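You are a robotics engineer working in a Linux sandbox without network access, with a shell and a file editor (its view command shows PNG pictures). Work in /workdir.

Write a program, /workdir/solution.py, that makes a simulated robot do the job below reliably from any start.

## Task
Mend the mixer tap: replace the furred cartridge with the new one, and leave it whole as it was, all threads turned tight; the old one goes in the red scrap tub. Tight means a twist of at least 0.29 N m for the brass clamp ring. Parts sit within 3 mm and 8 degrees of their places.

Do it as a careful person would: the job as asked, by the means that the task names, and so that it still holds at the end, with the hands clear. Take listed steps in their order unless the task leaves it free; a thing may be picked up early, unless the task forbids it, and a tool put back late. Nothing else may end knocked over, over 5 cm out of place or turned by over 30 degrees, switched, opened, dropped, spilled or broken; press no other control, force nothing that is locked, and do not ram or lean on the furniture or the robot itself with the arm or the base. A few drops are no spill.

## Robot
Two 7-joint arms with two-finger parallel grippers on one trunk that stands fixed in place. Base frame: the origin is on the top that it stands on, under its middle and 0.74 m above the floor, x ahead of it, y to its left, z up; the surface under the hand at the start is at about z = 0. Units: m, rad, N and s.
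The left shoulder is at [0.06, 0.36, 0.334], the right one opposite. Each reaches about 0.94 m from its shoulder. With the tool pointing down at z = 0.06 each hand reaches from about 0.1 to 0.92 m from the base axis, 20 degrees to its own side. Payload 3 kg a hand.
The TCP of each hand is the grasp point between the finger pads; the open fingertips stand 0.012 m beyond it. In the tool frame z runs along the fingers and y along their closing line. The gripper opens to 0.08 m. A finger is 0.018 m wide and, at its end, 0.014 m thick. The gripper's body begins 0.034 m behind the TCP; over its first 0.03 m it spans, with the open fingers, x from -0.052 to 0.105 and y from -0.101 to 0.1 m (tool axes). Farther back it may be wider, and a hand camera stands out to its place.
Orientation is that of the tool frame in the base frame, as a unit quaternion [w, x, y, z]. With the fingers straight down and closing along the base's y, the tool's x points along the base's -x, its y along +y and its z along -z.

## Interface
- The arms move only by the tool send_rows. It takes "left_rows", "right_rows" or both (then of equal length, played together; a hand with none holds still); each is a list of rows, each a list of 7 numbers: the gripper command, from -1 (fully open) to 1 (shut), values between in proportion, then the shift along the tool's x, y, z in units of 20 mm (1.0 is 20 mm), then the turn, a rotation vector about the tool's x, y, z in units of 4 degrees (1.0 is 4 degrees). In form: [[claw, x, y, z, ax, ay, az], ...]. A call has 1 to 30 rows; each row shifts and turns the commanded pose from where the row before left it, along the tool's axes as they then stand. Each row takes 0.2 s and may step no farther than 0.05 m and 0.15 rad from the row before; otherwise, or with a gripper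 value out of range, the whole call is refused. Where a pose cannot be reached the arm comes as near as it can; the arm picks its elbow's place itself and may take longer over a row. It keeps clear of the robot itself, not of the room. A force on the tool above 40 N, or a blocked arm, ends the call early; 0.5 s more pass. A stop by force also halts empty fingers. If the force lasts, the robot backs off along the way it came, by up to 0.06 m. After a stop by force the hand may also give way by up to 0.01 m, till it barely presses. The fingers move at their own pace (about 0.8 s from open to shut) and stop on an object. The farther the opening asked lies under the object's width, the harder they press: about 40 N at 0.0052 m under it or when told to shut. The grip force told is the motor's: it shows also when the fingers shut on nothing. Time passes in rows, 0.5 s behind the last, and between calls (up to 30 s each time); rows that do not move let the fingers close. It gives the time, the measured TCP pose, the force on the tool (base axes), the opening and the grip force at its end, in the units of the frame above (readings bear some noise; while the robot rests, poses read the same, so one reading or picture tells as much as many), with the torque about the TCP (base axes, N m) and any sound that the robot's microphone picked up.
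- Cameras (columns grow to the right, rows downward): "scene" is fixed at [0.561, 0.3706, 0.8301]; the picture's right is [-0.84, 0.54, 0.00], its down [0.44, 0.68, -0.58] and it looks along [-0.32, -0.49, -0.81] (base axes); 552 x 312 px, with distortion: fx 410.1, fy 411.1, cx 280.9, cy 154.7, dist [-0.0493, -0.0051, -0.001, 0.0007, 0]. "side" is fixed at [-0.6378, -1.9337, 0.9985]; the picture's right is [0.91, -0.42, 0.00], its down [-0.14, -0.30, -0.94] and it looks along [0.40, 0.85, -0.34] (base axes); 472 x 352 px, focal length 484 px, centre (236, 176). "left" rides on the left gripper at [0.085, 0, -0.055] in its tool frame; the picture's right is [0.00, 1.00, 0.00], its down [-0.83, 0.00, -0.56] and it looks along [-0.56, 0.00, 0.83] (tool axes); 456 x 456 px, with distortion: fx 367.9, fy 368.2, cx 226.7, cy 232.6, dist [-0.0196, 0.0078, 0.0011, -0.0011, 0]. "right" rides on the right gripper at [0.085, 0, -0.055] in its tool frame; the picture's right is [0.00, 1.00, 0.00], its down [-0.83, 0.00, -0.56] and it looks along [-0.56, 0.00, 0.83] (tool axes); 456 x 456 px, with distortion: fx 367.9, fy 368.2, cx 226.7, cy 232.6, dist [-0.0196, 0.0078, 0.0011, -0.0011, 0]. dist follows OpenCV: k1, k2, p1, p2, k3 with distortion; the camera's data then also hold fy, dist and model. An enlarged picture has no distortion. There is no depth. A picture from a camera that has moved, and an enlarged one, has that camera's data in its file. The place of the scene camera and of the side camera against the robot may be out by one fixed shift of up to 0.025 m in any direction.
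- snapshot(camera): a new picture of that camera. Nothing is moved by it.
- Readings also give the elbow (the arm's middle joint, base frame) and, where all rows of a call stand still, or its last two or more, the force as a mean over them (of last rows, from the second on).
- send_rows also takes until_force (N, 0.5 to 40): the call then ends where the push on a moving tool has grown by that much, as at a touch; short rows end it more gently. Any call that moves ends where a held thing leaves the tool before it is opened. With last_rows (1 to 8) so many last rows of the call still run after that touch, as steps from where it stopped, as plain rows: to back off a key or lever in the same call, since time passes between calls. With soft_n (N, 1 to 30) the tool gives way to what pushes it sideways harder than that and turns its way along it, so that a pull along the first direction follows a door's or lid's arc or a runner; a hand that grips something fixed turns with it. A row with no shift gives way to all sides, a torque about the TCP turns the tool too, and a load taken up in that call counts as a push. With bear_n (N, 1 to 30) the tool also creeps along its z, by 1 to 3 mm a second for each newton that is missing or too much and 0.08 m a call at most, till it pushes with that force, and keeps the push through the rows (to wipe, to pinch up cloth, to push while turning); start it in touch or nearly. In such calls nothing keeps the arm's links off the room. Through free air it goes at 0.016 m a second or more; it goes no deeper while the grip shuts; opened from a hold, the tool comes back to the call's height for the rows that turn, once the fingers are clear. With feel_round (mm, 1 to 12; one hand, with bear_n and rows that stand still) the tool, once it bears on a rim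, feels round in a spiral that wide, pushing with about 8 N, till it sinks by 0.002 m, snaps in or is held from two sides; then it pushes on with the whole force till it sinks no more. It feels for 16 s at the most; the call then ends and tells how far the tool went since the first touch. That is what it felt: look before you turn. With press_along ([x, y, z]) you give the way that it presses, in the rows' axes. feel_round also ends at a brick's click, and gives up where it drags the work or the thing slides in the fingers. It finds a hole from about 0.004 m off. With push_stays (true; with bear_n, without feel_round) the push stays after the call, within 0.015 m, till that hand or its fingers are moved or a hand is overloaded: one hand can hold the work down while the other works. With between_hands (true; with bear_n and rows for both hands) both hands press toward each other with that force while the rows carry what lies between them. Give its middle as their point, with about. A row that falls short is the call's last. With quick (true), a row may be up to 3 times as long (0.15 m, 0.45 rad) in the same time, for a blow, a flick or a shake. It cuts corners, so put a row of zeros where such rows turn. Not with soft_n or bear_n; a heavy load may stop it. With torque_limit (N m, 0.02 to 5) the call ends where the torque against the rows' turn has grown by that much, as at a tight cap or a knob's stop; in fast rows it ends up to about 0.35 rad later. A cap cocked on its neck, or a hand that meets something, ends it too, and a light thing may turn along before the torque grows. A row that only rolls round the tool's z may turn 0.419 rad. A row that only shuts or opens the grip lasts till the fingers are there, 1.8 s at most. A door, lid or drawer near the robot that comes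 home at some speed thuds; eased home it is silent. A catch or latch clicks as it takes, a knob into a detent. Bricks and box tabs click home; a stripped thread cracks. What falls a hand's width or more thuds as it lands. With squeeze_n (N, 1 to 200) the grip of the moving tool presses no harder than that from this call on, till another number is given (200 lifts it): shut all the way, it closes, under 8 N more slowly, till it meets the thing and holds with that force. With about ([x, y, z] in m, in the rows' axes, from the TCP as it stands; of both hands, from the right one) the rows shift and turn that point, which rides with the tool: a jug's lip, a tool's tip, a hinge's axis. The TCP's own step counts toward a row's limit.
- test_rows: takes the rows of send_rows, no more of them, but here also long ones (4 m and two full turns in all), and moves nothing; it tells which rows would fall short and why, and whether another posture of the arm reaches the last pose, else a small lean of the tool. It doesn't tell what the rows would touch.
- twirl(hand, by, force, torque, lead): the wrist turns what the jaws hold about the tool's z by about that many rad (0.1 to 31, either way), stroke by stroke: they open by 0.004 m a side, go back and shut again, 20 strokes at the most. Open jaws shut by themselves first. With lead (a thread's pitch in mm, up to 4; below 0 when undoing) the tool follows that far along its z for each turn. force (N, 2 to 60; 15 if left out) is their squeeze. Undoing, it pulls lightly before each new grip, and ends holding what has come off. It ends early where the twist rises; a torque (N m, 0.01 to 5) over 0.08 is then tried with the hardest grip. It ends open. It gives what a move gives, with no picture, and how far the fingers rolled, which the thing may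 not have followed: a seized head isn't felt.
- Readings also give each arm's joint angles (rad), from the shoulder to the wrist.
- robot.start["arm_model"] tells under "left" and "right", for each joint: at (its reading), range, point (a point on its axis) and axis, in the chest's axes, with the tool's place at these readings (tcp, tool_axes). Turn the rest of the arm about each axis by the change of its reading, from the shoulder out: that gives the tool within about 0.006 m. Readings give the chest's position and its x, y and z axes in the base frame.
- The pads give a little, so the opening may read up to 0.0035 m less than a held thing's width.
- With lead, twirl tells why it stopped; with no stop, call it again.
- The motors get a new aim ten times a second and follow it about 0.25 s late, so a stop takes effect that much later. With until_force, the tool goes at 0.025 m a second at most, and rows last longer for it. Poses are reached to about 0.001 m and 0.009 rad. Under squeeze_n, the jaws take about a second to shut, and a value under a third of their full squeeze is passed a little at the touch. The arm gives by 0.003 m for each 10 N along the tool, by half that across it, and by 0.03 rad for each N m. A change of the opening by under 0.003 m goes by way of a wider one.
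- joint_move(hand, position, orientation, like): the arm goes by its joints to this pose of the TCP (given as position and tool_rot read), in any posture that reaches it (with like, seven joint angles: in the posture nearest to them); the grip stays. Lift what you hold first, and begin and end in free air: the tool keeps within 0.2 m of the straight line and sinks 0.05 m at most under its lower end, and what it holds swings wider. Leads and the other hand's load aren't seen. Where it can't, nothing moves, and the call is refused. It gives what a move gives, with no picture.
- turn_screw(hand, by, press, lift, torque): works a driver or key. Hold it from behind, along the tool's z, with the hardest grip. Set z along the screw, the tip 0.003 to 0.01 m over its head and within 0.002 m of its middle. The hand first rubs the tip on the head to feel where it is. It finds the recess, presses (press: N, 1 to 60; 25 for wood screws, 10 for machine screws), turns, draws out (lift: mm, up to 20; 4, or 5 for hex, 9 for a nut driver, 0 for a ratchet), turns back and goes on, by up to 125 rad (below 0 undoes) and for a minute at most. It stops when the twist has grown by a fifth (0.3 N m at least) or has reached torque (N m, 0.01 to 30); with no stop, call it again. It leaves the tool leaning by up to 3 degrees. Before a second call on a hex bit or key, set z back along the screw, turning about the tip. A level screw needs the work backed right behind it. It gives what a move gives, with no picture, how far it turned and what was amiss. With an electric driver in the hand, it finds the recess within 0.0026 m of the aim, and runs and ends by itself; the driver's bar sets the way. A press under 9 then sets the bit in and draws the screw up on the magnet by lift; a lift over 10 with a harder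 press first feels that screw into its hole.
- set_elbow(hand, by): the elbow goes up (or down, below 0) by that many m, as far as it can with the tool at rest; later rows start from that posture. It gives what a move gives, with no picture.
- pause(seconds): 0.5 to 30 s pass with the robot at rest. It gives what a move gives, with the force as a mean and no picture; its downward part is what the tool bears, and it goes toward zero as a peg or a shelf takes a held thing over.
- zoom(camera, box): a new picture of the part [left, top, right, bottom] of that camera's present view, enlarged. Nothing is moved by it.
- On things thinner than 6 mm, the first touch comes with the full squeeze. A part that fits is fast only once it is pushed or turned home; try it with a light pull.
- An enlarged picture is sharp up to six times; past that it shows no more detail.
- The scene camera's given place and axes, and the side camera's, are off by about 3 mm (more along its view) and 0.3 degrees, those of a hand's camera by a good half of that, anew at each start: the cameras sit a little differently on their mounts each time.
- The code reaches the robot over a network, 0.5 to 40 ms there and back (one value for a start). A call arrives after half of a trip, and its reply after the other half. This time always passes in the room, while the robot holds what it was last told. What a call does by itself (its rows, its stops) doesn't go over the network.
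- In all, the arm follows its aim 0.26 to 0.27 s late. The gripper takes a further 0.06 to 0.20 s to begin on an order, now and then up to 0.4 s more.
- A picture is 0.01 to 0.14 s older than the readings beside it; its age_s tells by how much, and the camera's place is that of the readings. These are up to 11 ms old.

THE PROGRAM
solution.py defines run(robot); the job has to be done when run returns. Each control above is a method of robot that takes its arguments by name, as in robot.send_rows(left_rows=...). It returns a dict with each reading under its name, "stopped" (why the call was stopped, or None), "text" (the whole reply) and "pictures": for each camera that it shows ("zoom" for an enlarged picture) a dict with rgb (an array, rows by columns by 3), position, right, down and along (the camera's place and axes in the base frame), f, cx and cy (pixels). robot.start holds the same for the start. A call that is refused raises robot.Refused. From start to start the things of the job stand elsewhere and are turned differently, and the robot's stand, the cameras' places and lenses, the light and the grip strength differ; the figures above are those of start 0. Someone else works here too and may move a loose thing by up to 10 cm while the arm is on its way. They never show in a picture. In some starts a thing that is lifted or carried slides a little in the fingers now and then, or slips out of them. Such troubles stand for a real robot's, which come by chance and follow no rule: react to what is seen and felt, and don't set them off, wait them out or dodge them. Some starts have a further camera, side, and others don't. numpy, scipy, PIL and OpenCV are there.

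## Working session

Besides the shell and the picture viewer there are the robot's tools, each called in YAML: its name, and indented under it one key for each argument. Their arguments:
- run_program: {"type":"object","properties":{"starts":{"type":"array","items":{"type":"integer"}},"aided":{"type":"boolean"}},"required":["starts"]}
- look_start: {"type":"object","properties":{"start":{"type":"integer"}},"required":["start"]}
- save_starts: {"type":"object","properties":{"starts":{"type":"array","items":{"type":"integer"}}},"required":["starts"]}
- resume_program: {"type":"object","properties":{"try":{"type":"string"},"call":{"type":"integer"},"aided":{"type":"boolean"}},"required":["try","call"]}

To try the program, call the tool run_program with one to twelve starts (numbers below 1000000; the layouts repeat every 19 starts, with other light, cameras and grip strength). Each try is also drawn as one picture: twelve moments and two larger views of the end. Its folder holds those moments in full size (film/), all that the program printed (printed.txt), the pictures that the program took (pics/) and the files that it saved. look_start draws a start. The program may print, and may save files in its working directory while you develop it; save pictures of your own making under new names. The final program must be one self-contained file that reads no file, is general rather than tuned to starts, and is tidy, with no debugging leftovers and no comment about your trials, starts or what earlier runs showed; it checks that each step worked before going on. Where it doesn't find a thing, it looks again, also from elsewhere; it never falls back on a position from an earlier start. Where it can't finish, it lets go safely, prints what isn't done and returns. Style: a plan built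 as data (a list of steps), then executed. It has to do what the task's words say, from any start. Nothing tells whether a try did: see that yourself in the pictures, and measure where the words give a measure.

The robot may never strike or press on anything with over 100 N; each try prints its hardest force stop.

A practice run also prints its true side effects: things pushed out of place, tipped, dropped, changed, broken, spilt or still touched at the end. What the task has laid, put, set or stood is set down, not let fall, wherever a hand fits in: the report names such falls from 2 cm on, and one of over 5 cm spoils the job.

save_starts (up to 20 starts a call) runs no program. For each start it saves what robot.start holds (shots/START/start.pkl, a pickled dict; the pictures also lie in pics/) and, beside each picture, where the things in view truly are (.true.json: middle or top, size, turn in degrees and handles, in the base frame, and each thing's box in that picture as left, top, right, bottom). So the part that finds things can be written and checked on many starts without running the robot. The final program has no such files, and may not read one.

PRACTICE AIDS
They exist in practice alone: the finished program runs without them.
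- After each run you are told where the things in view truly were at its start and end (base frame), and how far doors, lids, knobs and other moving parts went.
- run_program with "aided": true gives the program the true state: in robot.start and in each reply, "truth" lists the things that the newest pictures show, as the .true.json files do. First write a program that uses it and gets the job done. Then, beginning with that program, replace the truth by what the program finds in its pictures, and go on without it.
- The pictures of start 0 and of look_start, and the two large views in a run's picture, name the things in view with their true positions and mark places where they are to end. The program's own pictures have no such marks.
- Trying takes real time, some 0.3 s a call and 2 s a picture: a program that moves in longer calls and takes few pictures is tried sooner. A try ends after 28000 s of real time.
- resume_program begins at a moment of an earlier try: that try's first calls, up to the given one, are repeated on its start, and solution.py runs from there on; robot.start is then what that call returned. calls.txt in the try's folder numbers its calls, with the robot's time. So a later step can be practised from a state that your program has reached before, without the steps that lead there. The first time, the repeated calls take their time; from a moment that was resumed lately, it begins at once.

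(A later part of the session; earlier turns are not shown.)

View /tmp/m0.png

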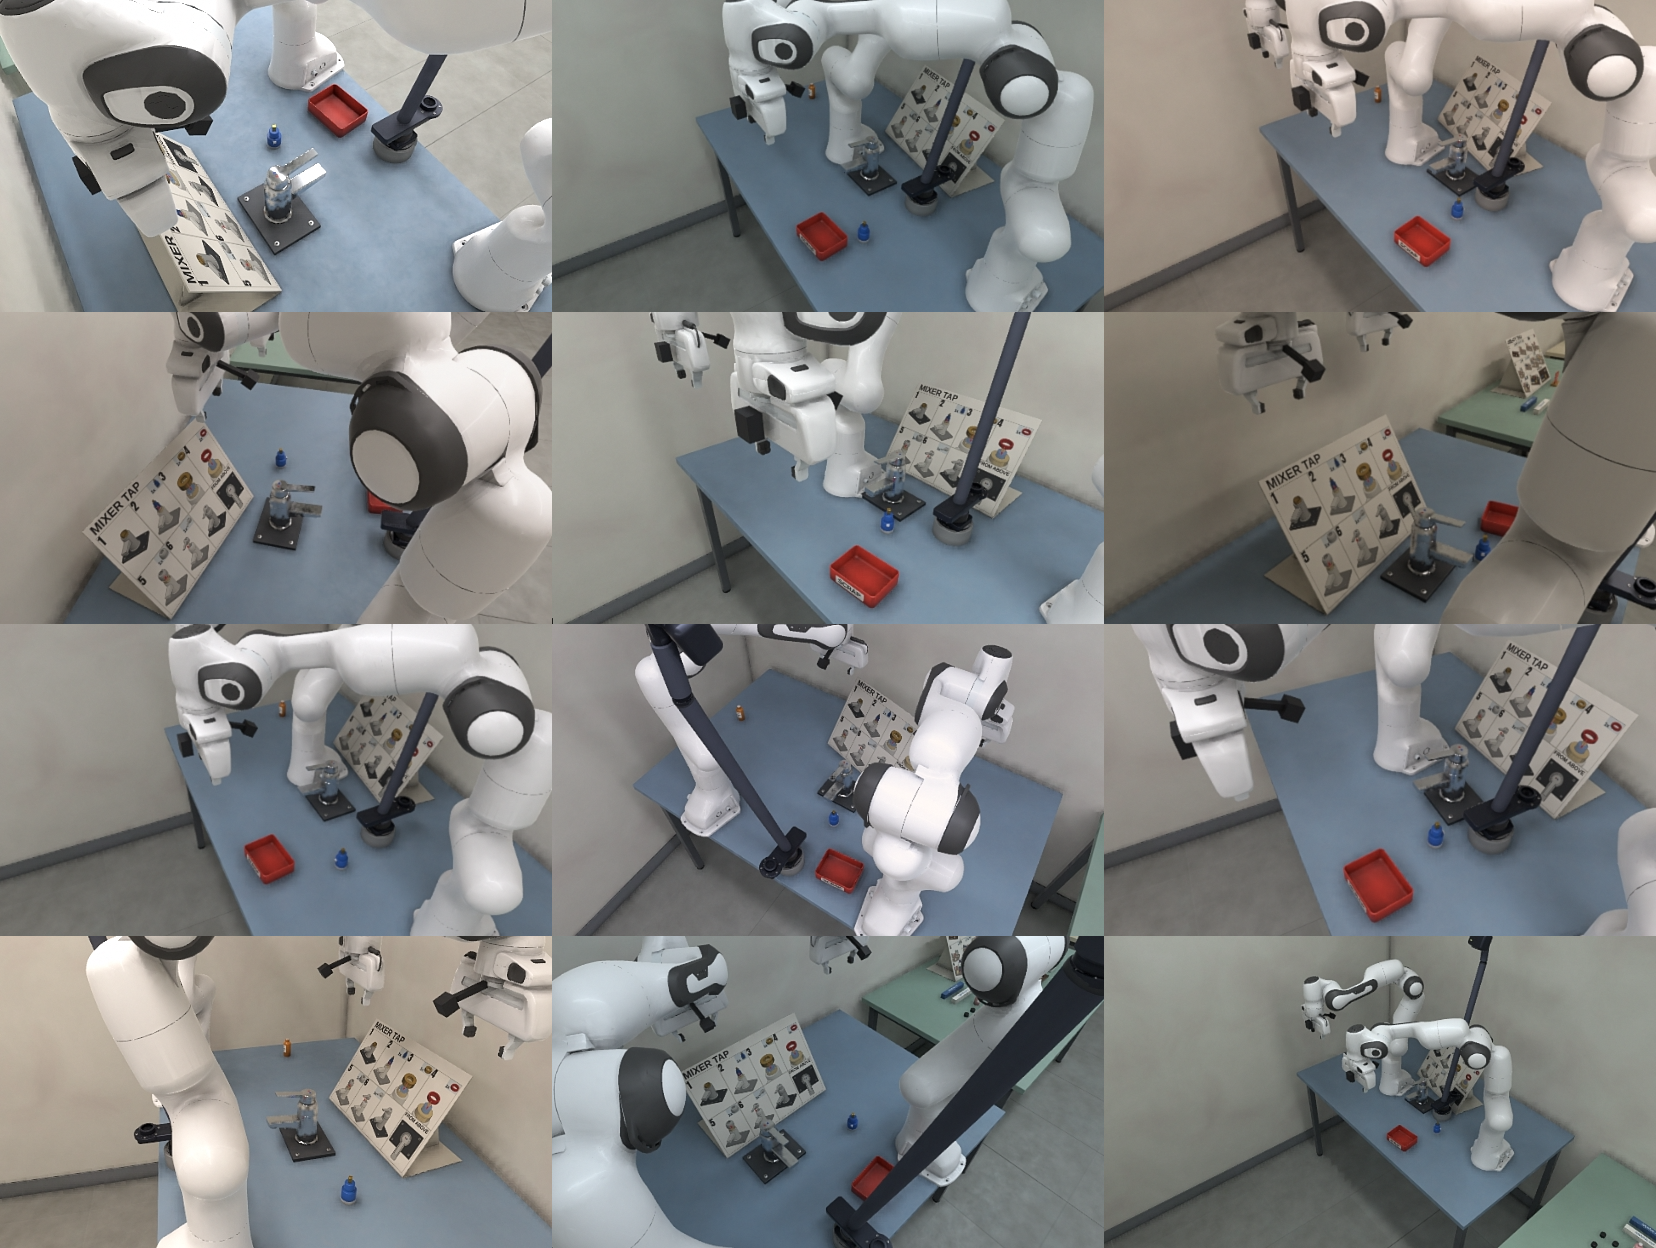

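View /tmp/m1.png

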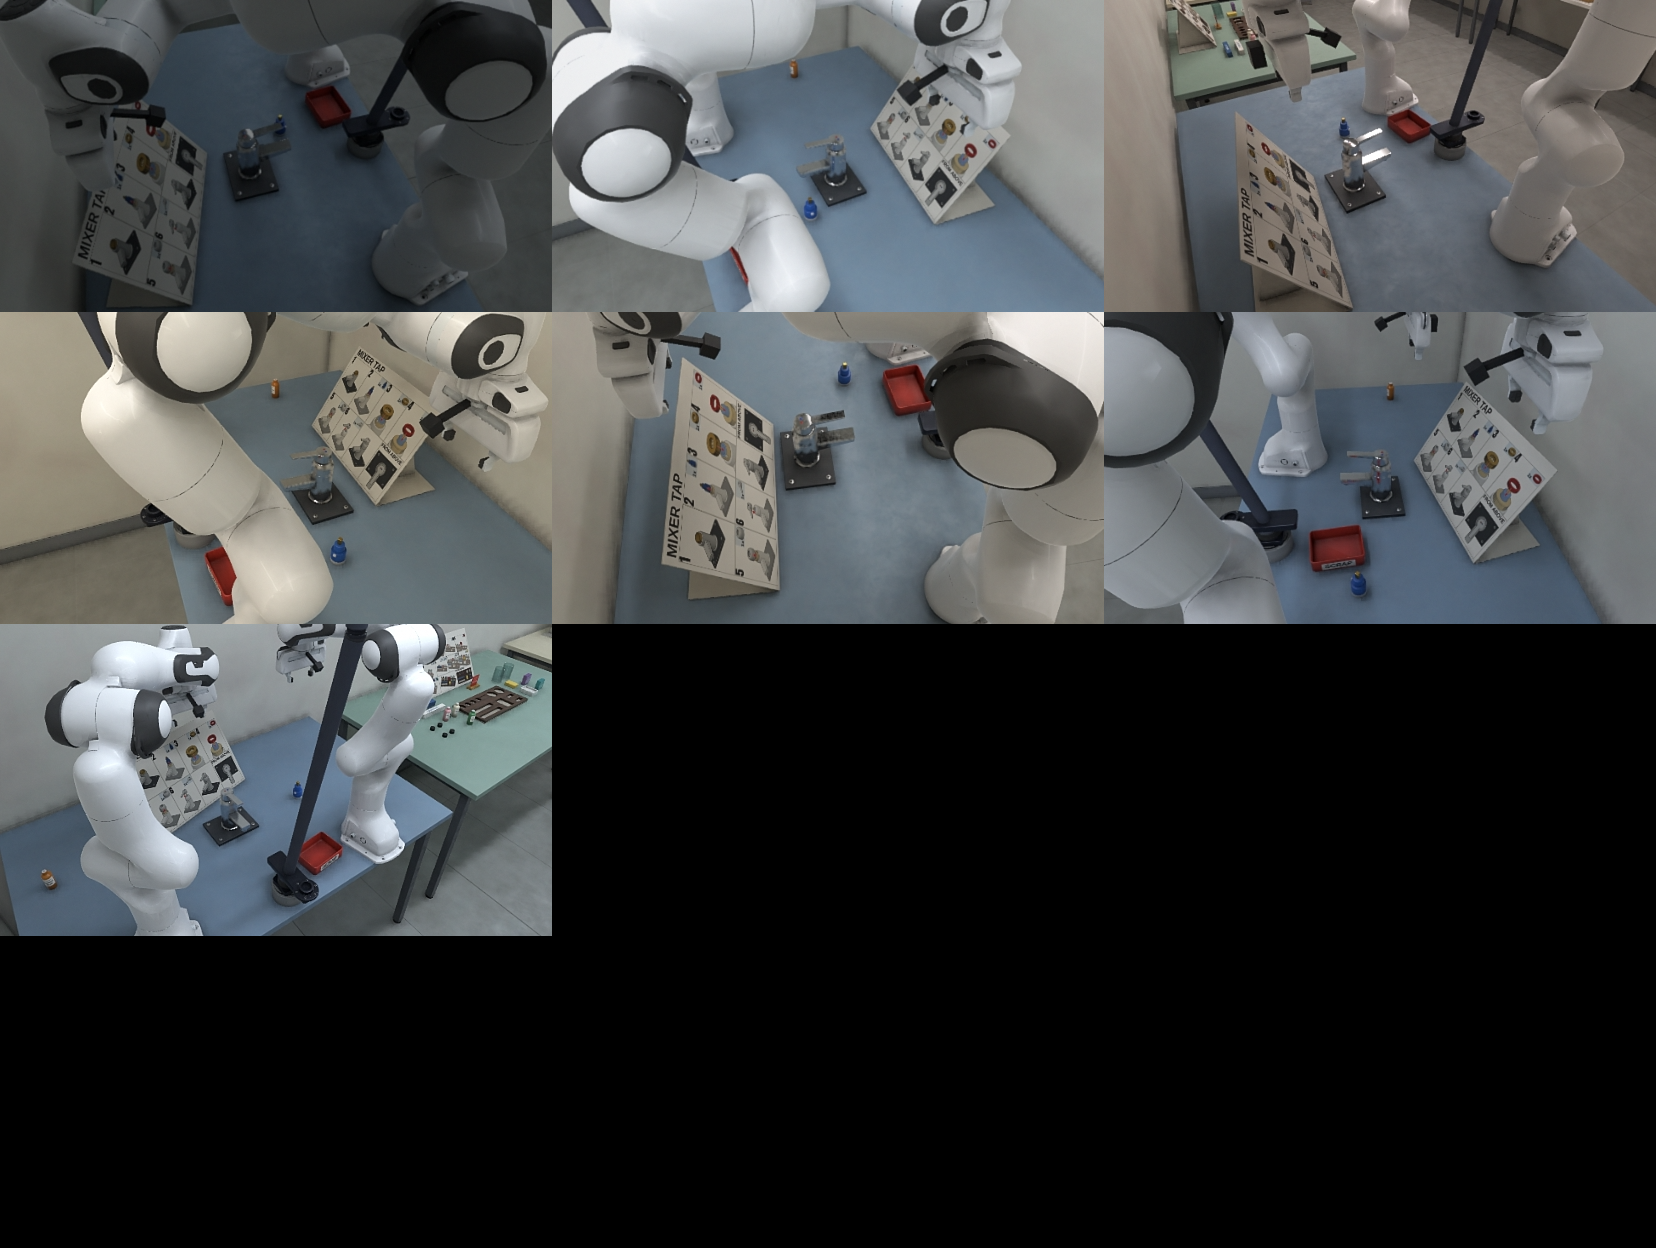

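```bash
mkdir -p /workdir/dev; cd /workdir; cat > dev/lib0.py <<'EOF'
import numpy as np, cv2, pickle, time
from scipy.spatial.transform import Rotation as Rot
from PIL import Image
np.set_printoptions(precision=4, suppress=True, linewidth=160)

def quat_R(q): return Rot.from_quat([q[1],q[2],q[3],q[0]]).as_matrix()
def R_quat(R):
    x,y,z,w=Rot.from_matrix(R).as_quat(); return [float(w),float(x),float(y),float(z)]
def Rz(a): return Rot.from_euler('z',a).as_matrix()
def Ry(a): return Rot.from_euler('y',a).as_matrix()
def Rx(a): return Rot.from_euler('x',a).as_matrix()
DOWN=np.diag([-1.,1,-1])
def down(yaw,pitch=0): return Rz(np.radians(yaw))@DOWN@Ry(np.radians(pitch))
CAM=np.array([0.085,0,-0.055]); ALONG=np.array([-0.5625,0,0.8268])
class Arm:
    def __init__(s,robot,hand):
        s.robot=robot; s.hand=hand; s.r=robot.start; s.claw=-1.0; s.n=0
    @property
    def p(s): return np.array(s.r[s.hand+'_position'],float)
    @property
    def R(s): return quat_R(s.r[s.hand+'_tool_rot'])
    def g(s,k): return s.r[s.hand+'_'+k]
    def show(s,tag=''):
        R=s.R
        print(f"[{tag}] t={s.r['time']} p={s.p} yaw={np.degrees(np.arctan2(-R[1,0],-R[0,0])):.1f} z={R[:,2]} F={s.g('ft_force')} T={s.g('wrist_torque')} gap={s.g('finger_gap')} gf={s.g('finger_force')} q={s.g('joint angles')} stop={s.r['stopped']}")
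    def extra(s):
        for l in s.r['text'].split('\n'):
            if not l.startswith(('left_','right_','chest','time')): print('    |',l)
    def send(s,rows,**k):
        s.r=s.robot.send_rows(**{s.hand+'_rows':[[float(v) for v in r] for r in rows]},**k); return s.r
    def rows(s,p,R,step=0.04,turn=0.14,p0=None,R0=None):
        p0=s.p if p0 is None else p0; R0=s.R if R0 is None else R0
        p=np.array(p,float)
        rv=Rot.from_matrix(R0.T@R).as_rotvec()
        n=max(1,int(np.ceil(max(np.linalg.norm(p-p0)/step,np.linalg.norm(rv)/turn))))
        out=[]
        for i in range(n):
            Ri=R0@Rot.from_rotvec(rv*i/n).as_matrix()
            out.append([s.claw,*(Ri.T@(p-p0)/n/0.02),*(rv/n/np.radians(4))])
        return out
    def go(s,p,R=None,step=0.04,turn=0.14,**k):
        R=s.R if R is None else R
        rows=s.rows(p,R,step,turn)
        for i in range(0,len(rows),30):
            s.send(rows[i:i+30],**k)
            if s.r['stopped']: break
        return s.r
    def grip(s,gap,**k):
        s.claw=float(np.clip(1-gap/0.04,-1,1)); return s.send([[s.claw,0,0,0,0,0,0]],**k)
    def look(s,target,dist,yaw,pitch=0):
        R=down(yaw,pitch); p=np.array(target)-dist*R@ALONG-R@CAM
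        return s.go(p,R)
    def snap(s,name,cam=None,box=None):
        cam=cam or s.hand
        r=s.robot.zoom(camera=cam,box=box) if box else s.robot.snapshot(camera=cam)
        pic=r['pictures']['zoom' if box else cam]
        Image.fromarray(pic['rgb']).save(name+'.png'); pickle.dump(pic,open(name+'.pkl','wb'))
        return pic
EOF
cat > dev/e1.py <<'EOF'
def run(robot):
    L=Arm(robot,'left'); A=Arm(robot,'right')
    L.go([0.45,0.4,0.42]); L.show('park'); print(L.r['text']); print(L.r.keys(), L.r['pictures'].keys())
    A.r=L.r
    A.look([0.5,-0.058,0.13],0.45,0,-15); A.show('leaf')
    A.snap('leaf')
    for i,b in enumerate([[20,90,230,300],[226,90,436,300],[20,200,230,410],[226,200,436,410]]):
        p=A.snap(f'leafz{i}',box=b); print({k:(v if k!='rgb' else v.shape) for k,v in p.items()})
    A.look([0.34,0,0.13],0.28,0,0); A.show('tap0'); A.snap('tap0'); A.snap('tap0z',box=[130,130,330,330])
    A.look([0.34,0,0.13],0.28,80,-20); A.show('tap1'); A.snap('tap1'); A.snap('tap1z',box=[130,130,330,330])
    A.look([0.245,-0.167,0.04],0.25,80,0); A.show('c1'); A.snap('c1'); A.snap('c1z',box=[160,160,300,300])
    A.look([0.245,-0.167,0.04],0.25,0,0); A.show('c2'); A.snap('c2'); A.snap('c2z',box=[160,160,300,300])
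    print(A.r.get('truth'))
EOF
cat dev/lib0.py dev/e1.py > solution.py; python3 -c "
import sys; sys.path.insert(0,'dev')
from lib0 import *
for p in (0,-15,15):
    R=down(0,p); print(p,R@ALONG,R[:,2], np.array([0.5,-0.058,0.13])-0.45*R@ALONG-R@CAM)
"
```

```text
0 [ 0.5625  0.     -0.8268] [ 0.  0. -1.] [ 0.3319 -0.058   0.4471]
-15 [ 0.7573  0.     -0.653 ] [ 0.2588  0.     -0.9659] [ 0.2555 -0.058   0.3927]
15 [ 0.3293  0.     -0.9442] [-0.2588  0.     -0.9659] [ 0.4197 -0.058   0.4798]
```

run_program:
  starts: [0]
  aided: true

```text
start 0: the program ran to its end; ended at 14 s after 19 calls; force stops 0; side effects: none; picture: runs/002_start0/film.png
truly, at the start (base frame, m): new cartridge middle [0.245, -0.167, 0.036], turned 152.0 degrees; chrome dome middle [0.34, 0.0, 0.12], turned -90.0 degrees; mixer lever middle [0.306, 0.0, 0.155], turned -90.0 degrees; red scrap tub top [0.055, -0.16, 0.004], turned 96.0 degrees; leaflet middle [0.524, -0.058, 0.133], turned -90.0 degrees
truly, at the end (base frame, m): new cartridge middle [0.245, -0.167, 0.036], turned 152.0 degrees; chrome dome middle [0.34, 0.0, 0.12], turned -90.0 degrees; mixer lever middle [0.306, 0.0, 0.155], turned -90.0 degrees; red scrap tub top [0.055, -0.16, 0.004], turned 96.0 degrees; red scrap tub middle [0.055, -0.16, 0.02], turned -84.0 degrees; leaflet middle [0.524, -0.058, 0.133], turned -90.0 degrees
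0.7584]), 'along': array([ 0.7584,  0.0002, -0.6518]), 'f': 793.7, 'cx': 448.7, 'cy': 310.0, 'age_s': 0.048, 'rgb': (456, 456, 3)}
{'position': array([ 0.1583, -0.0588,  0.4239]), 'right': array([-0.0003,  1.    ,  0.0013]), 'down': array([ 0.6525, -0.0007,  0.7578]), 'along': array([ 0.7578,  0.0011, -0.6525]), 'f': 790.3, 'cx': 1.3, 'cy': 309.9, 'age_s': 0.038, 'rgb': (456, 456, 3)}
{'position': array([ 0.1583, -0.0588,  0.4239]), 'right': array([-0.0004,  1.    ,  0.0015]), 'down': array([ 0.6527, -0.0008,  0.7576]), 'along': array([ 0.7576,  0.0013, -0.6527]), 'f': 794.4, 'cx': 448.5, 'cy': 71.1, 'age_s': 0.021, 'rgb': (456, 456, 3)}
{'position': array([ 0.1584, -0.0588,  0.4239]), 'right': array([-0.0004,  1.    ,  0.0016]), 'down': array([ 0.6528, -0.0009,  0.7575]), 'along': array([ 0.7575,  0.0014, -0.6528]), 'f': 791.3, 'cx': 1.3, 'cy': 71.3, 'age_s': 0.047, 'rgb': (456, 456, 3)}
[tap0] t=7.1 p=[0.2682 0.0017 0.306 ] yaw=0.1 z=[-0.008 -0.    -1.   ] F=[-0.1, -0.1, -1.0] T=[0.01, 0.01, -0.02] gap=0.0799 gf=0.1 q=[0.269, -0.487, 0.737, 2.508, 0.38, 1.045, 0.744] stop=None
[tap1] t=10.2 p=[ 0.3198 -0.1265  0.2718] yaw=80.4 z=[ 0.0651  0.341  -0.9378] F=[-0.5, 0.5, -0.6] T=[0.0, 0.01, -0.01] gap=0.0799 gf=0.0 q=[0.644, -0.684, 0.035, 2.946, 0.422, 0.651, -1.038] stop=None
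[c1] t=12.6 p=[ 0.255  -0.1986  0.2111] yaw=79.8 z=[ 0.0111  0.077  -0.997 ] F=[0.1, -0.7, -1.0] T=[-0.02, -0.01, 0.03] gap=0.0799 gf=0.1 q=[-0.344, -1.717, 1.192, 3.032, 1.286, 1.765, -1.618] stop=None
[c2] t=13.8 p=[ 0.2518 -0.1965  0.2105] yaw=75.8 z=[ 0.0099  0.0686 -0.9976] F=[-0.6, -0.3, -0.2] T=[0.02, -0.02, -0.01] gap=0.0799 gf=0.1 q=[-0.328, -1.726, 1.196, 3.032, 1.285, 1.77, -1.532] stop=None
[{'name': 'new cartridge', 'centre': [0.245, -0.167, 0.036], 'size': [0.035, 0.038, 0.072], 'yaw': 152.0, 'tilt': 0, 'foot_top_z': [0.0, 0.073]}, {'name': 'chrome dome', 'centre': [0.34, 0.0, 0.12], 'size': [0.054, 0.054, 0.034], 'yaw': -90.0, 'tilt': 0, 'foot_top_z': [0.103, 0.137]}, {'name': 'mixer lever', 'centre': [0.306, 0.0, 0.155], 'size': [0.042, 0.109, 0.033], 'yaw': -90.0, 'tilt': 0, 'foot_top_z': [0.139, 0.172]}, {'name': 'red scrap tub', 'top': [0.055, -0.16, 0.004], 'size': [0.12, 0.09], 'yaw': 96.0}, {'name': 'red scrap tub', 'centre': [0.055, -0.16, 0.02], 'size': [0.13, 0.1, 0.04], 'yaw': -84.0, 'tilt': 0, 'foot_top_z': [0.0, 0.04]}, {'name': 'leaflet', 'centre': [0.524, -0.058, 0.133], 'size': [0.42, 0.193, 0.265], 'yaw': -90.0, 'tilt': 0, 'foot_top_z': [0.0, 0.265]}]
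```

```bash
cd /workdir/runs/002_start0; ls . pics film | head -120; head -c 2500 printed.txt; cat calls.txt; cat > /workdir/dev/mont.py <<'EOF'
import sys,numpy as np
from PIL import Image
out=sys.argv[1]; cols=int(sys.argv[2]); ims=[Image.open(f).convert('RGB') for f in sys.argv[3:]]
w=max(i.width for i in ims); h=max(i.height for i in ims)
rows=(len(ims)+cols-1)//cols
M=Image.new('RGB',(w*cols,h*rows))
for k,i in enumerate(ims): M.paste(i,((k%cols)*w,(k//cols)*h))
M.save(out)
EOF
python3 /workdir/dev/mont.py /tmp/a.png 2 leafz?.png;  python3 /workdir/dev/mont.py /tmp/b.png 3 tap0.png tap0z.png tap1.png tap1z.png c1.png c1z.png
```

```text
.:
c1.pkl
c1.png
c1z.pkl
c1z.png
c2.pkl
c2.png
c2z.pkl
c2z.png
calls.txt
film
film.png
leaf.pkl
leaf.png
leafz0.pkl
leafz0.png
leafz1.pkl
leafz1.png
leafz2.pkl
leafz2.png
leafz3.pkl
leafz3.png
pics
printed.txt
solution.py
tap0.pkl
tap0.png
tap0z.pkl
tap0z.png
tap1.pkl
tap1.png
tap1z.pkl
tap1z.png

film:
00_0s.png
01_0s.png
02_5s.png
03_5s.png
04_5s.png
05_5s.png
06_10s.png
07_10s.png
08_10s.png
09_10s.png
10_14s.png
11_14s.png

pics:
000_left.json
000_left.png
000_right.json
000_right.png
000_scene.json
000_scene.png
000_side.json
000_side.png
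004_right.json
004_right.png
005_zoom.json
005_zoom.png
006_zoom.json
006_zoom.png
007_zoom.json
007_zoom.png
008_zoom.json
008_zoom.png
010_right.json
010_right.png
011_zoom.json
011_zoom.png
014_right.json
014_right.png
015_zoom.json
015_zoom.png
017_right.json
017_right.png
018_zoom.json
018_zoom.png
020_right.json
020_right.png
021_zoom.json
021_zoom.png
[park] t=2.6 p=[0.4501 0.4013 0.4193] yaw=-0.1 z=[ 0.002 -0.004 -1.   ] F=[-0.4, -0.5, 0.9] T=[0.03, 0.01, -0.01] gap=0.0801 gf=0.0 q=[0.229, -0.552, -0.276, 2.365, -0.145, 1.312, 0.028] stop=None
time: 2.6
left_position: [0.4501, 0.4013, 0.4193]
left_tool_rot: [0.001, 0.001, 1.0, -0.002]
left_ft_force: [-0.4, -0.5, 0.9]
left_wrist_torque: [0.03, 0.01, -0.01]
left_finger_gap: 0.0801
left_finger_force: 0.0
left_joint angles: [0.229, -0.552, -0.276, 2.365, -0.145, 1.312, 0.028]
left_elbow: [-0.029, 0.4018, 0.6482]
right_position: [0.4947, -0.3671, 0.3866]
right_tool_rot: [-0.001, -0.001, 1.0, -0.002]
right_ft_force: [-1.4, -0.1, -0.7]
right_wrist_torque: [0.0, 0.02, -0.01]
right_finger_gap: 0.0799
right_finger_force: 0.0
right_joint angles: [-0.007, -0.379, -0.007, 2.327, -0.005, 1.197, -0.012]
right_elbow: [0.0208, -0.3609, 0.6562]
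left joints allow a turn about the tool's z of: [4.538, -2.269]
chest position: [0.0001, 0.0001, 0.334]
chest axes: [[1.0, 0.0001, 0.0], [-0.0001, 1.0, 0.0], [0.0, 0.0, 1.0]]
dict_keys(['stopped', 'text', 'time', 'left_position', 'left_tool_rot', 'left_ft_force', 'left_wrist_torque', 'left_finger_gap', 'left_finger_force', 'left_joint angles', 'left_elbow', 'right_position', 'right_tool_rot', 'right_ft_force', 'right_wrist_torque', 'right_finger_gap', 'right_finger_force', 'right_joint angles', 'right_elbow', "left joints allow a turn about the tool's z of", 'chest position', 'chest axes', 'truth', 'pictures']) dict_keys([])
[leaf] t=5.2 p=[ 0.2536 -0.0584  0.3934] yaw=-0.1 z=[ 0.2618 -0.0022 -0.9651] F=[0.4, -0.7, 0.3] T=[0.02, 0.03, 0.0] gap=0.0799 gf=0.0 q=[0.349, -0.902, 0.621, 2.601, 0.307, 1.161, 0.716] stop=None
{'position': array([ 0.1581, -0.0587,  0.4238]), 'right': array([0.0002, 1.    , 0.0005]), 'down': array([ 0.6518, -0.0005,  0.7584]), 'along': array([ 0.7584,  0.0002, -0.6518]), 'f': 793.7, 'cx': 448.7, 'cy': 310.0, 'age_s': 0.048, 'rgb': (456, 456, 3)}
{'position': array([ 0.1583, -0.0588,  0.4239]), 'right': array([-0.0003,  1.    ,  0.0013]), 'down': array([ 0.6525, -0.0007,  0.7578]), 'along': array([ 0.7578,  0.0011, -0.6525]), 'f': 790.3, 'cx': 1.3, 'cy': 309.9, 'age_s': 0.038, 'rgb': (456, 456, 3)}
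{'position': array([ 0.1583, -0.0588,  0.4239]), 'right': array([-0.0004,  1.    ,  0.0015]), 'down': array([ 0.6527, -0.0008,  0.7576]), 'along': array([ 0.7576,  0.0013, -0.6527]), 'f': 794.4, 'cx': 448.5, 'cy': 71.1, 'age_s': 0.021, 'rgb': (456, 456, 3)}
{'position': array([ 0.1584, -0.0588,  0.4239]), 'right1 2.6 s send_rows
2 5.2 s send_rows
3 5.2 s snapshot
4 5.3 s zoom
5 5.5 s zoom
6 5.7 s zoom
7 5.8 s zoom
8 7.1 s send_rows
9 7.2 s snapshot
10 7.3 s zoom
11 10.2 s send_rows
12 10.3 s snapshot
13 10.4 s zoom
14 12.6 s send_rows
15 12.7 s snapshot
16 12.8 s zoom
17 13.8 s send_rows
18 13.8 s snapshot
19 14.0 s zoom
```

View /tmp/a.png

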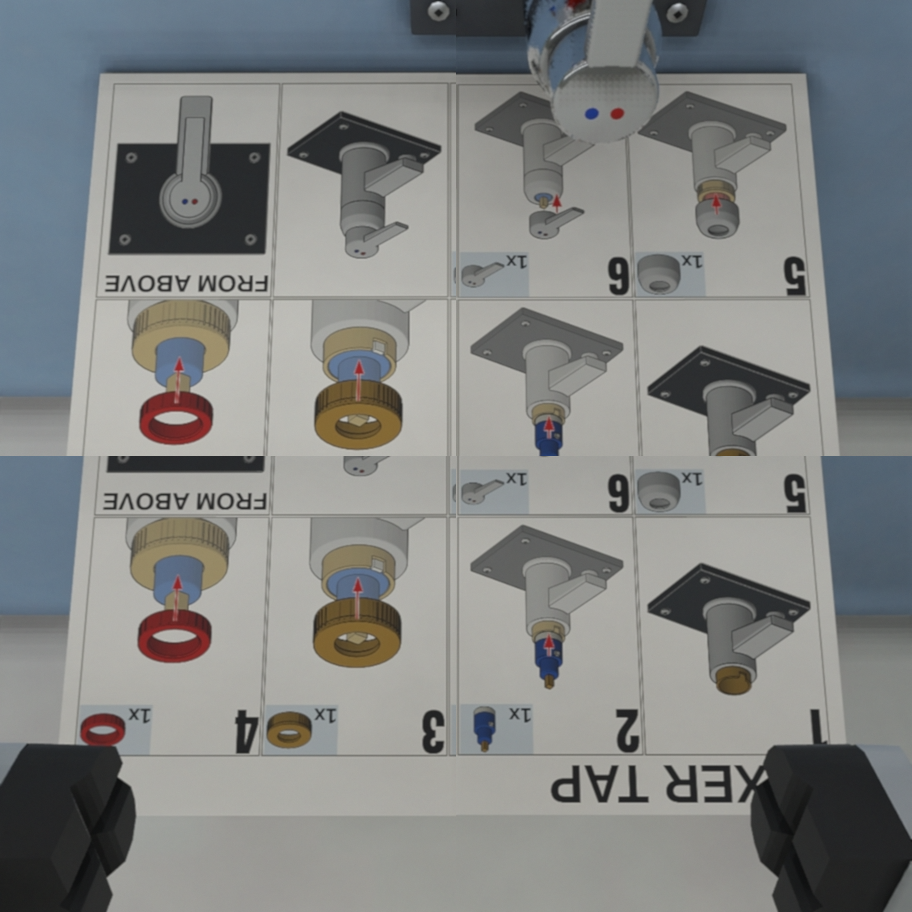

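View /tmp/b.png

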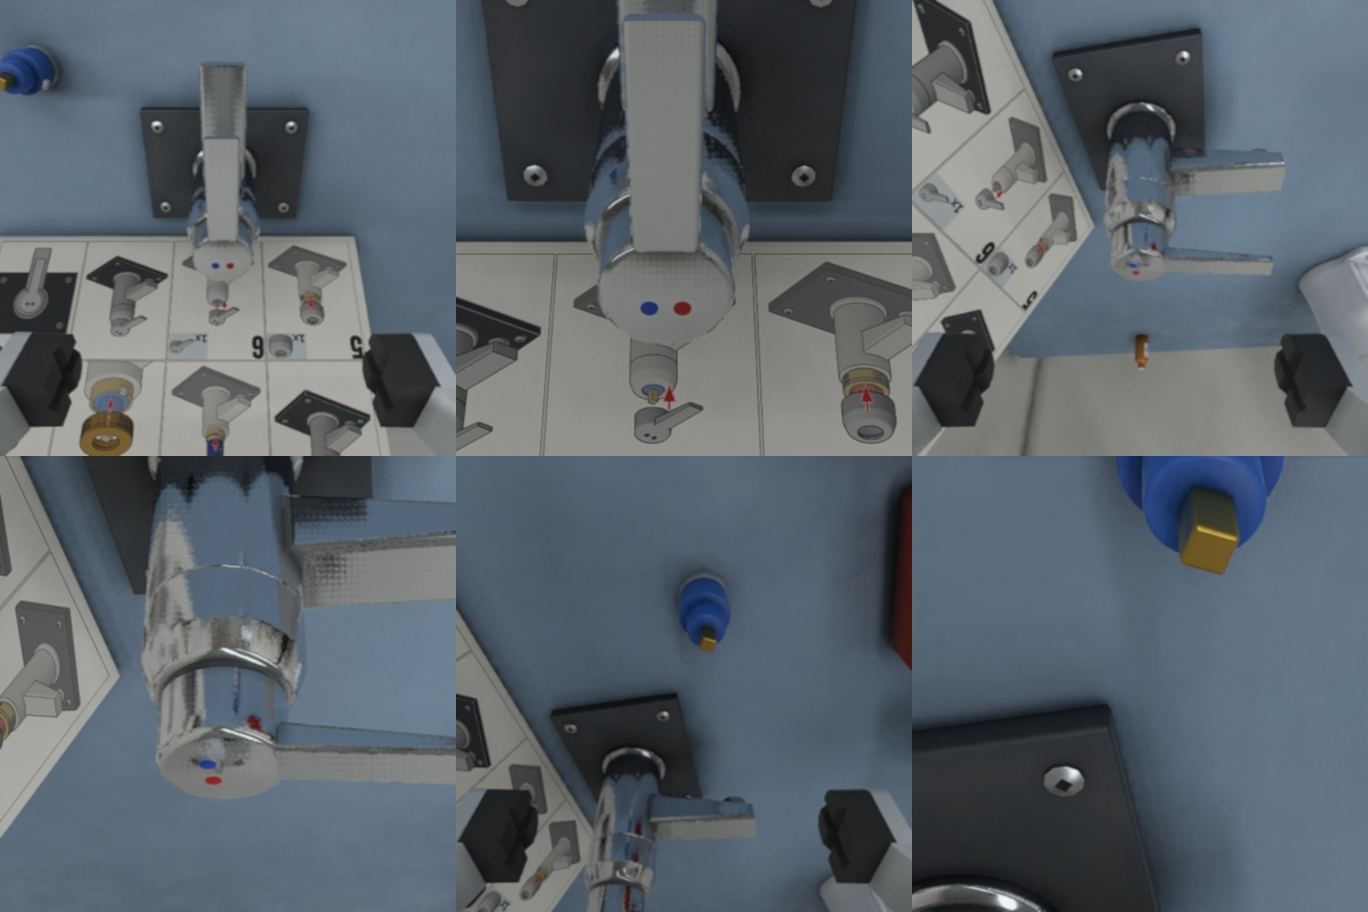

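```bash
cd /workdir; cat > dev/geo.py <<'EOF'
import numpy as np, cv2, pickle
def project(pic,P):
    P=np.atleast_2d(P)-pic['position']
    x=P@pic['right']/(P@pic['along']); y=P@pic['down']/(P@pic['along'])
    if pic.get('dist') is not None:
        k1,k2,p1,p2,k3=pic['dist']; r2=x*x+y*y; k=1+r2*(k1+r2*(k2+r2*k3))
        x,y=x*k+2*p1*x*y+p2*(r2+2*x*x), y*k+p1*(r2+2*y*y)+2*p2*x*y
    return np.stack([pic['cx']+pic['f']*x,pic['cy']+pic.get('fy',pic['f'])*y],-1)
def rays(pic,uv):
    uv=np.atleast_2d(uv).astype(float)
    K=np.array([[pic['f'],0,pic['cx']],[0,pic.get('fy',pic['f']),pic['cy']],[0,0,1]])
    d=np.array(pic['dist'],float) if pic.get('dist') is not None else np.zeros(5)
    xy=cv2.undistortPoints(uv.reshape(-1,1,2),K,d).reshape(-1,2)
    r=xy[:,:1]*pic['right']+xy[:,1:]*pic['down']+pic['along']
    return r/np.linalg.norm(r,axis=1,keepdims=True)
def onz(pic,uv,z):
    r=rays(pic,uv); return pic['position']+r*((z-pic['position'][2])/r[:,2])[:,None]
def ony(pic,uv,y):
    r=rays(pic,uv); return pic['position']+r*((y-pic['position'][1])/r[:,1])[:,None]
def start(s): return pickle.load(open(f'/workdir/shots/{s}/start.pkl','rb'))
EOF
python3 - <<'EOF'
import sys; sys.path.insert(0,'dev')
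from geo import *
np.set_printoptions(precision=3,suppress=True)
p=start(0)['pictures']['side']
print(ony(p,[[180,213],[160,130],[137,50],[133,15],[145,20]],0))
p=start(4)['pictures']['scene']; print(ony(p,[[1025-552-55,490-312],[1000-552+22,320-312],[952-552,530-312]],0))
p=start(18)['pictures']['scene']; print(ony(p,[[291,868-624],[352,645-624]],0))
p=start(11)['pictures']['scene']; print(ony(p,[[1448-1104,1095-936],[1482-1104,965-936]],0))
ims=[]
for s,c in ((4,(400,190)),(8,(390,190)),(17,(165,215)),(7,(235,225)),(18,(292,255)),(0,(405,125))):
    p=start(s)['pictures']['scene']; im=p['rgb'].copy()
    im=cv2.resize(im,None,fx=4,fy=4,interpolation=cv2.INTER_CUBIC)
    for z in (0,0.05,0.1):
        a=np.linspace(0,6.3,50); uv=project(p,np.c_[0.05*np.cos(a),0.05*np.sin(a),0*a+z])
        cv2.polylines(im,[np.int32((uv+0.5)*4)],False,(255,255,0),1)
    uv=project(p,[[0,0,0],[0,0,0.3]]); cv2.polylines(im,[np.int32((uv+0.5)*4)],False,(255,0,0),1)
    im=np.pad(im,((240,240),(240,240),(0,0)))
    ims.append(im[c[1]*4:c[1]*4+480,c[0]*4:c[0]*4+480])
cv2.imwrite('/tmp/a.png',np.vstack([np.hstack(ims[:3]),np.hstack(ims[3:])])[...,::-1])
EOF
```

```text
[[-0.013  0.     0.101]
 [-0.086  0.     0.497]
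 [-0.161  0.     0.827]
 [-0.167  0.     0.958]
 [-0.122  0.     0.939]]
[[-0.097  0.     0.093]
 [-0.155  0.     0.53 ]
 [-0.045  0.    -0.022]]
[[-0.028  0.     0.154]
 [-0.166 -0.     0.812]]
[[-0.014  0.     0.147]
 [-0.138  0.     0.818]]
```

View /tmp/a.png

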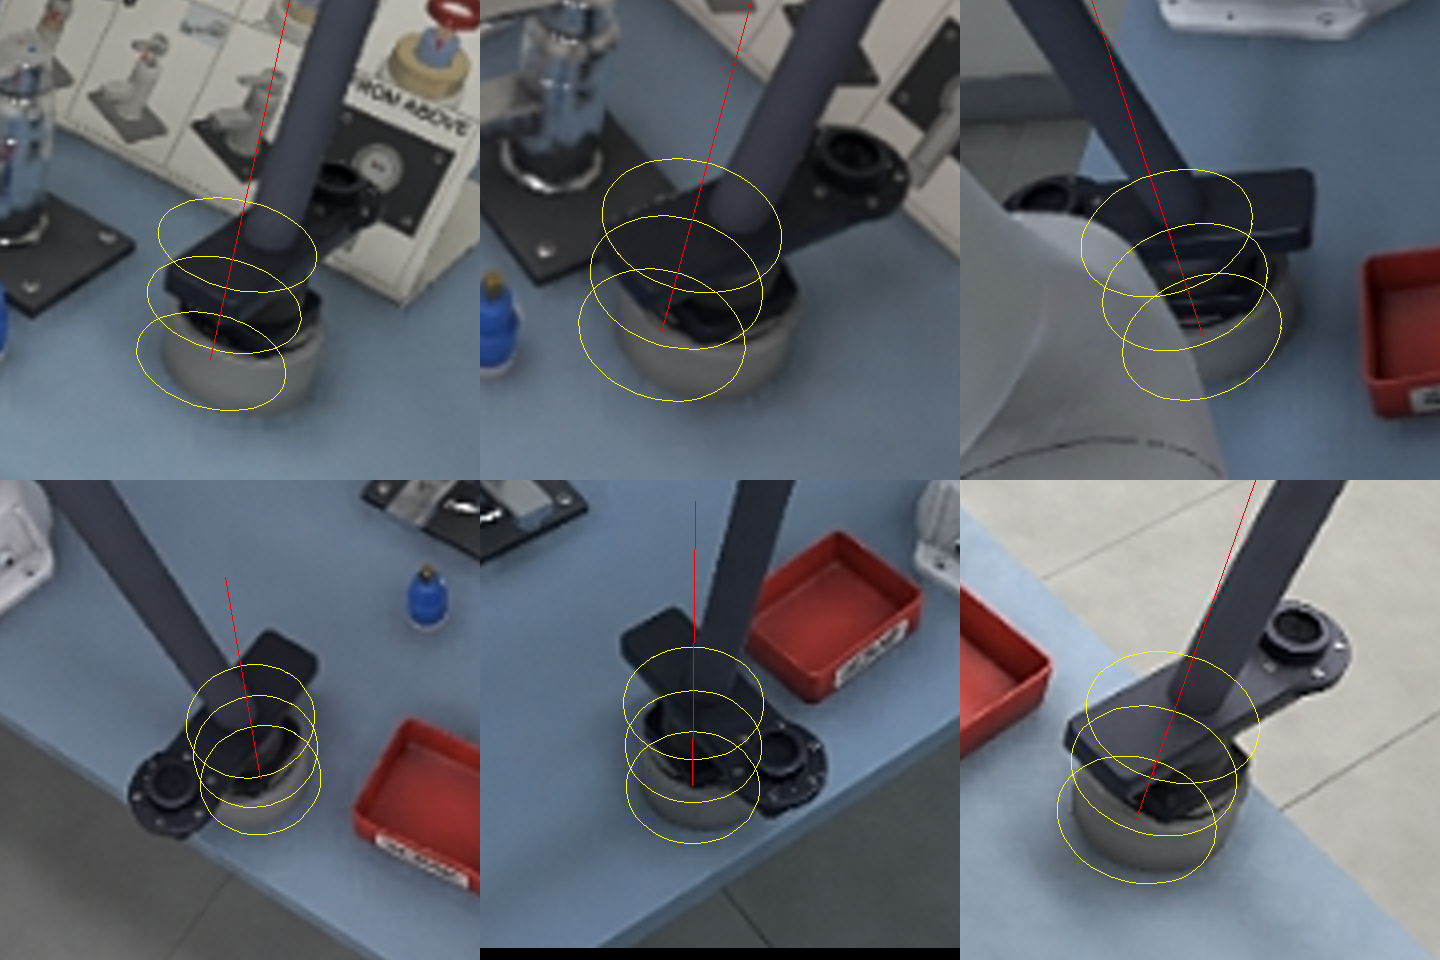

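```bash
cd /workdir; cat >> dev/lib0.py <<'EOF'
def both(L,A):
    if L.r['time']>A.r['time']: A.r=L.r
    else: L.r=A.r
def zoom_on(arm,name,P,half,cam=None):
    pic=arm.robot.snapshot(camera=cam or arm.hand)['pictures'][cam or arm.hand]
    d=np.array(P)-pic['position']; z=d@pic['along']
    u=pic['cx']+pic['f']*(d@pic['right'])/z; v=pic['cy']+pic['f']*(d@pic['down'])/z; h=max(38,pic['f']*half/z)
    u=np.clip(u,h,456-h); v=np.clip(v,h,456-h)
    return arm.snap(name,cam,box=[int(u-h),int(v-h),int(u-h)+int(2*h),int(v-h)+int(2*h)])
EOF
cat > dev/e2.py <<'EOF'
def run(robot):
    L=Arm(robot,'left'); A=Arm(robot,'right')
    T=np.array([0.34,0,0])
    A.look([0.34,0,0.13],0.30,100,-50); A.show('obs'); both(L,A)
    zoom_on(A,'o0',[0.34,0,0.12],0.08)
    L.go([0.34,0,0.37],down(0)); L.show('over')
    L.go([0.34,0,0.22],down(0)); L.show('over')
    L.go([0.34,0,0.153],down(0),step=0.02); L.show('at')
    L.send([[-1,0,0,0,0,0,0]]*2); L.show('still')
    zoom_on(A,'o1',[0.34,0,0.15],0.06)
    L.grip(0); L.show('grip'); L.extra()
    for i in range(8):
        L.send([[1,0,0,-0.15,0,0,0]]); L.show('pull'); L.extra()
    zoom_on(A,'o2',[0.34,0,0.15],0.05)
    L.go([0.34,0,0.23],down(0)); L.show('up'); print(L.r.get('truth'))
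    zoom_on(A,'o3',[0.34,0,0.14],0.04)
    zoom_on(A,'o4',[0.34,0,0.23],0.04)
    L.snap('held')
    L.go([0.3,0.2,0.23],down(0)); L.go([0.3,0.2,0.03],down(0)); L.go([0.3,0.2,0.0],down(0),until_force=4); L.show('down'); L.extra()
    L.grip(0.07); L.go([0.3,0.2,0.2]); L.show('up'); L.snap('lever')
    L.look([0.34,0,0.14],0.2,0,30); L.show('top'); zoom_on(L,'top',[0.34,0,0.14],0.04)
EOF
cat dev/lib0.py dev/e2.py > solution.py
```

```text
(no output)
```

run_program:
  starts: [0]
  aided: true

```text
start 0: the program ran to its end; ended at 30 s after 35 calls; force stops 0; side effects: none; picture: runs/003_start0/film.png
truly, at the start (base frame, m): new cartridge middle [0.245, -0.167, 0.036], turned 152.0 degrees; chrome dome middle [0.34, 0.0, 0.12], turned -90.0 degrees; mixer lever middle [0.306, 0.0, 0.155], turned -90.0 degrees; red scrap tub top [0.055, -0.16, 0.004], turned 96.0 degrees; leaflet middle [0.524, -0.058, 0.133], turned -90.0 degrees
truly, at the end (base frame, m): new cartridge middle [0.245, -0.167, 0.036], turned 152.0 degrees; red stop ring middle [0.34, 0.0, 0.126], turned -90.0 degrees; chrome dome middle [0.34, 0.0, 0.12], turned -90.0 degrees; mixer lever middle [0.268, 0.201, 0.017], turned -90.0 degrees; furred cartridge middle [0.339, 0.0, 0.117], turned -90.0 degrees; red scrap tub top [0.055, -0.16, 0.004], turned 96.0 degrees; leaflet middle [0.524, -0.058, 0.133], turned -90.0 degrees; red scrap tub middle [0.055, -0.16, 0.02], turned -84.0 degrees
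95, 2.527, -0.003, 0.614, 0.92] stop=None
    | left joints allow a turn about the tool's z of: [4.538, -1.047]
[pull] t=17.2 p=[ 0.34   -0.0031  0.1785] yaw=0.1 z=[-0.002  0.002 -1.   ] F=[-0.7, -0.3, -0.6] T=[0.01, 0.0, 0.02] gap=0.0412 gf=40.2 q=[0.62, -0.005, 0.295, 2.527, 0.002, 0.623, 0.915] stop=None
    | left joints allow a turn about the tool's z of: [4.538, -1.047]
[up] t=18.3 p=[0.34   0.0009 0.2291] yaw=-0.3 z=[-0.002  0.004 -1.   ] F=[-0.4, 0.0, -0.3] T=[0.01, -0.01, 0.0] gap=0.0412 gf=40.5 q=[0.62, -0.127, 0.291, 2.503, 0.052, 0.764, 0.864] stop=None
[{'name': 'new cartridge', 'centre': [0.245, -0.167, 0.036], 'size': [0.035, 0.038, 0.072], 'yaw': 152.0, 'tilt': 0, 'foot_top_z': [0.0, 0.073]}, {'name': 'chrome dome', 'centre': [0.34, 0.0, 0.12], 'size': [0.054, 0.054, 0.034], 'yaw': -90.0, 'tilt': 0, 'foot_top_z': [0.103, 0.137]}, {'name': 'mixer lever', 'centre': [0.307, 0.001, 0.231], 'size': [0.042, 0.109, 0.033], 'yaw': -91.0, 'tilt': 0, 'foot_top_z': [0.214, 0.248]}, {'name': 'furred cartridge', 'centre': [0.339, 0.0, 0.117], 'size': [0.035, 0.038, 0.072], 'yaw': -90.0, 'tilt': 0, 'foot_top_z': [0.081, 0.153]}, {'name': 'red scrap tub', 'top': [0.055, -0.16, 0.004], 'size': [0.12, 0.09], 'yaw': 96.0}, {'name': 'leaflet', 'centre': [0.524, -0.058, 0.133], 'size': [0.42, 0.193, 0.265], 'yaw': -90.0, 'tilt': 0, 'foot_top_z': [0.0, 0.265]}, {'name': 'red scrap tub', 'centre': [0.055, -0.16, 0.02], 'size': [0.13, 0.1, 0.04], 'yaw': -84.0, 'tilt': 0, 'foot_top_z': [0.0, 0.04]}]
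[down] t=25.6 p=[0.3014 0.2006 0.0145] yaw=-0.0 z=[ 0.004  0.002 -1.   ] F=[0.7, -1.6, 0.7] T=[0.0, 0.01, -0.01] gap=0.0412 gf=39.9 q=[-0.993, -0.799, 2.073, 2.812, 1.73, 0.686, -0.531] stop=stopped in row 1 (left hand): the force on the tool changed by as much as was asked; the commanded pose now lies on the row's line, as far along as the tool got
    | left joints allow a turn about the tool's z of: [2.618, -2.618]
    | stopped in row 1 (left hand): the force on the tool changed by as much as was asked; the commanded pose now lies on the row's line, as far along as the tool got
[up] t=28.3 p=[0.2995 0.2006 0.1988] yaw=-0.0 z=[ 0.006  0.    -1.   ] F=[-0.4, 0.3, -0.1] T=[0.02, -0.03, 0.03] gap=0.0704 gf=0.1 q=[-0.267, -1.005, 1.056, 2.964, 0.969, 1.094, -0.094] stop=None
[top] t=30.3 p=[ 0.3743 -0.0005  0.2487] yaw=0.1 z=[-0.5074 -0.0005 -0.8617] F=[-0.3, -0.1, -0.7] T=[0.0, 0.0, 0.02] gap=0.0704 gf=0.0 q=[-1.166, -0.517, 1.756, 2.068, 0.74, 1.566, 0.257] stop=None
```

```bash
cd /workdir/runs/003_start0; grep -v -e "joints allow" -e "^\[{" printed.txt | cut -c1-190 | head -14; python3 /workdir/dev/mont.py /tmp/a.png 4 o0.png o1.png o2.png o3.png o4.png held.png lever.png top.png
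```

```text
[obs] t=3.4 p=[ 0.3741 -0.1983  0.1911] yaw=100.0 z=[-0.1358  0.7565 -0.6397] F=[0.4, -0.8, 1.2] T=[-0.05, 0.0, -0.03] gap=0.0799 gf=0.0 q=[0.995, -0.347, -0.869, 2.836, 0.925, 0.803, -2.34]
[over] t=5.4 p=[0.3393 0.0007 0.3709] yaw=0.1 z=[ 0.004  0.    -1.   ] F=[-0.9, -0.3, -0.2] T=[0.0, 0.0, -0.02] gap=0.0801 gf=0.0 q=[0.646, -0.318, 0.243, 2.302, 0.08, 1.148, 0.846] stop=Non
[over] t=6.8 p=[0.3403 0.0021 0.2181] yaw=-0.0 z=[ 0.  0. -1.] F=[0.4, -0.9, 0.3] T=[-0.02, -0.02, -0.01] gap=0.0801 gf=0.0 q=[0.627, -0.106, 0.283, 2.517, 0.045, 0.73, 0.873] stop=None
[at] t=8.2 p=[ 0.3398 -0.0016  0.1533] yaw=-0.0 z=[ 0.  0. -1.] F=[0.1, -0.3, -0.3] T=[0.03, 0.0, -0.01] gap=0.0801 gf=0.1 q=[0.62, 0.056, 0.29, 2.541, -0.031, 0.548, 0.934] stop=None
[still] t=9.1 p=[ 0.3398 -0.0017  0.1536] yaw=-0.0 z=[ 0.  0. -1.] F=[0.3, -0.7, -0.6] T=[0.0, -0.03, 0.01] gap=0.0801 gf=0.0 q=[0.62, 0.054, 0.29, 2.541, -0.03, 0.548, 0.934] stop=None
[grip] t=11.1 p=[0.3397 0.0002 0.1532] yaw=0.1 z=[-0.002  0.004 -1.   ] F=[-0.9, 6.1, 1.5] T=[-0.08, -0.07, -0.03] gap=0.0412 gf=40.4 q=[0.618, 0.052, 0.29, 2.543, -0.03, 0.552, 0.934] stop=
[pull] t=11.8 p=[0.3397 0.0002 0.1532] yaw=0.1 z=[-0.002  0.004 -1.   ] F=[-0.2, 2.6, -6.1] T=[-0.07, -0.07, -0.05] gap=0.0412 gf=39.9 q=[0.618, 0.052, 0.29, 2.543, -0.028, 0.553, 0.934] sto
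[pull] t=12.6 p=[ 0.3397 -0.0006  0.1591] yaw=0.2 z=[-0.002  0.004 -1.   ] F=[1.4, 3.1, -2.3] T=[0.01, 0.01, 0.0] gap=0.0412 gf=40.0 q=[0.618, 0.038, 0.291, 2.539, -0.023, 0.569, 0.93] stop=
    | heard: pop
[pull] t=13.3 p=[ 0.339  -0.0004  0.1625] yaw=0.2 z=[-0.002  0.006 -1.   ] F=[-0.3, 3.5, -1.6] T=[0.03, -0.01, -0.01] gap=0.0412 gf=40.3 q=[0.618, 0.028, 0.291, 2.539, -0.017, 0.579, 0.929] 
[pull] t=14.1 p=[ 0.3392 -0.0008  0.1648] yaw=0.2 z=[-0.004  0.006 -1.   ] F=[-0.1, 5.1, -2.7] T=[0.04, 0.0, 0.01] gap=0.0412 gf=40.4 q=[0.618, 0.024, 0.291, 2.538, -0.014, 0.588, 0.927] sto
[pull] t=14.9 p=[ 0.3396 -0.0022  0.169 ] yaw=0.1 z=[-0.002  0.004 -1.   ] F=[0.5, 0.6, -2.1] T=[-0.01, 0.0, -0.01] gap=0.0412 gf=40.0 q=[0.618, 0.016, 0.293, 2.534, -0.009, 0.595, 0.922] st
[pull] t=15.6 p=[ 0.3397 -0.002   0.1717] yaw=0.1 z=[-0.002  0.004 -1.   ] F=[-0.7, 0.0, -0.4] T=[0.01, 0.0, -0.04] gap=0.0412 gf=40.2 q=[0.618, 0.009, 0.293, 2.532, -0.005, 0.604, 0.92] sto
[pull] t=16.4 p=[ 0.34   -0.0034  0.1749] yaw=0.1 z=[-0.002  0.004 -1.   ] F=[-1.3, 0.3, -0.8] T=[0.01, 0.0, 0.0] gap=0.0412 gf=40.2 q=[0.62, 0.003, 0.295, 2.527, -0.003, 0.614, 0.92] stop=N
```

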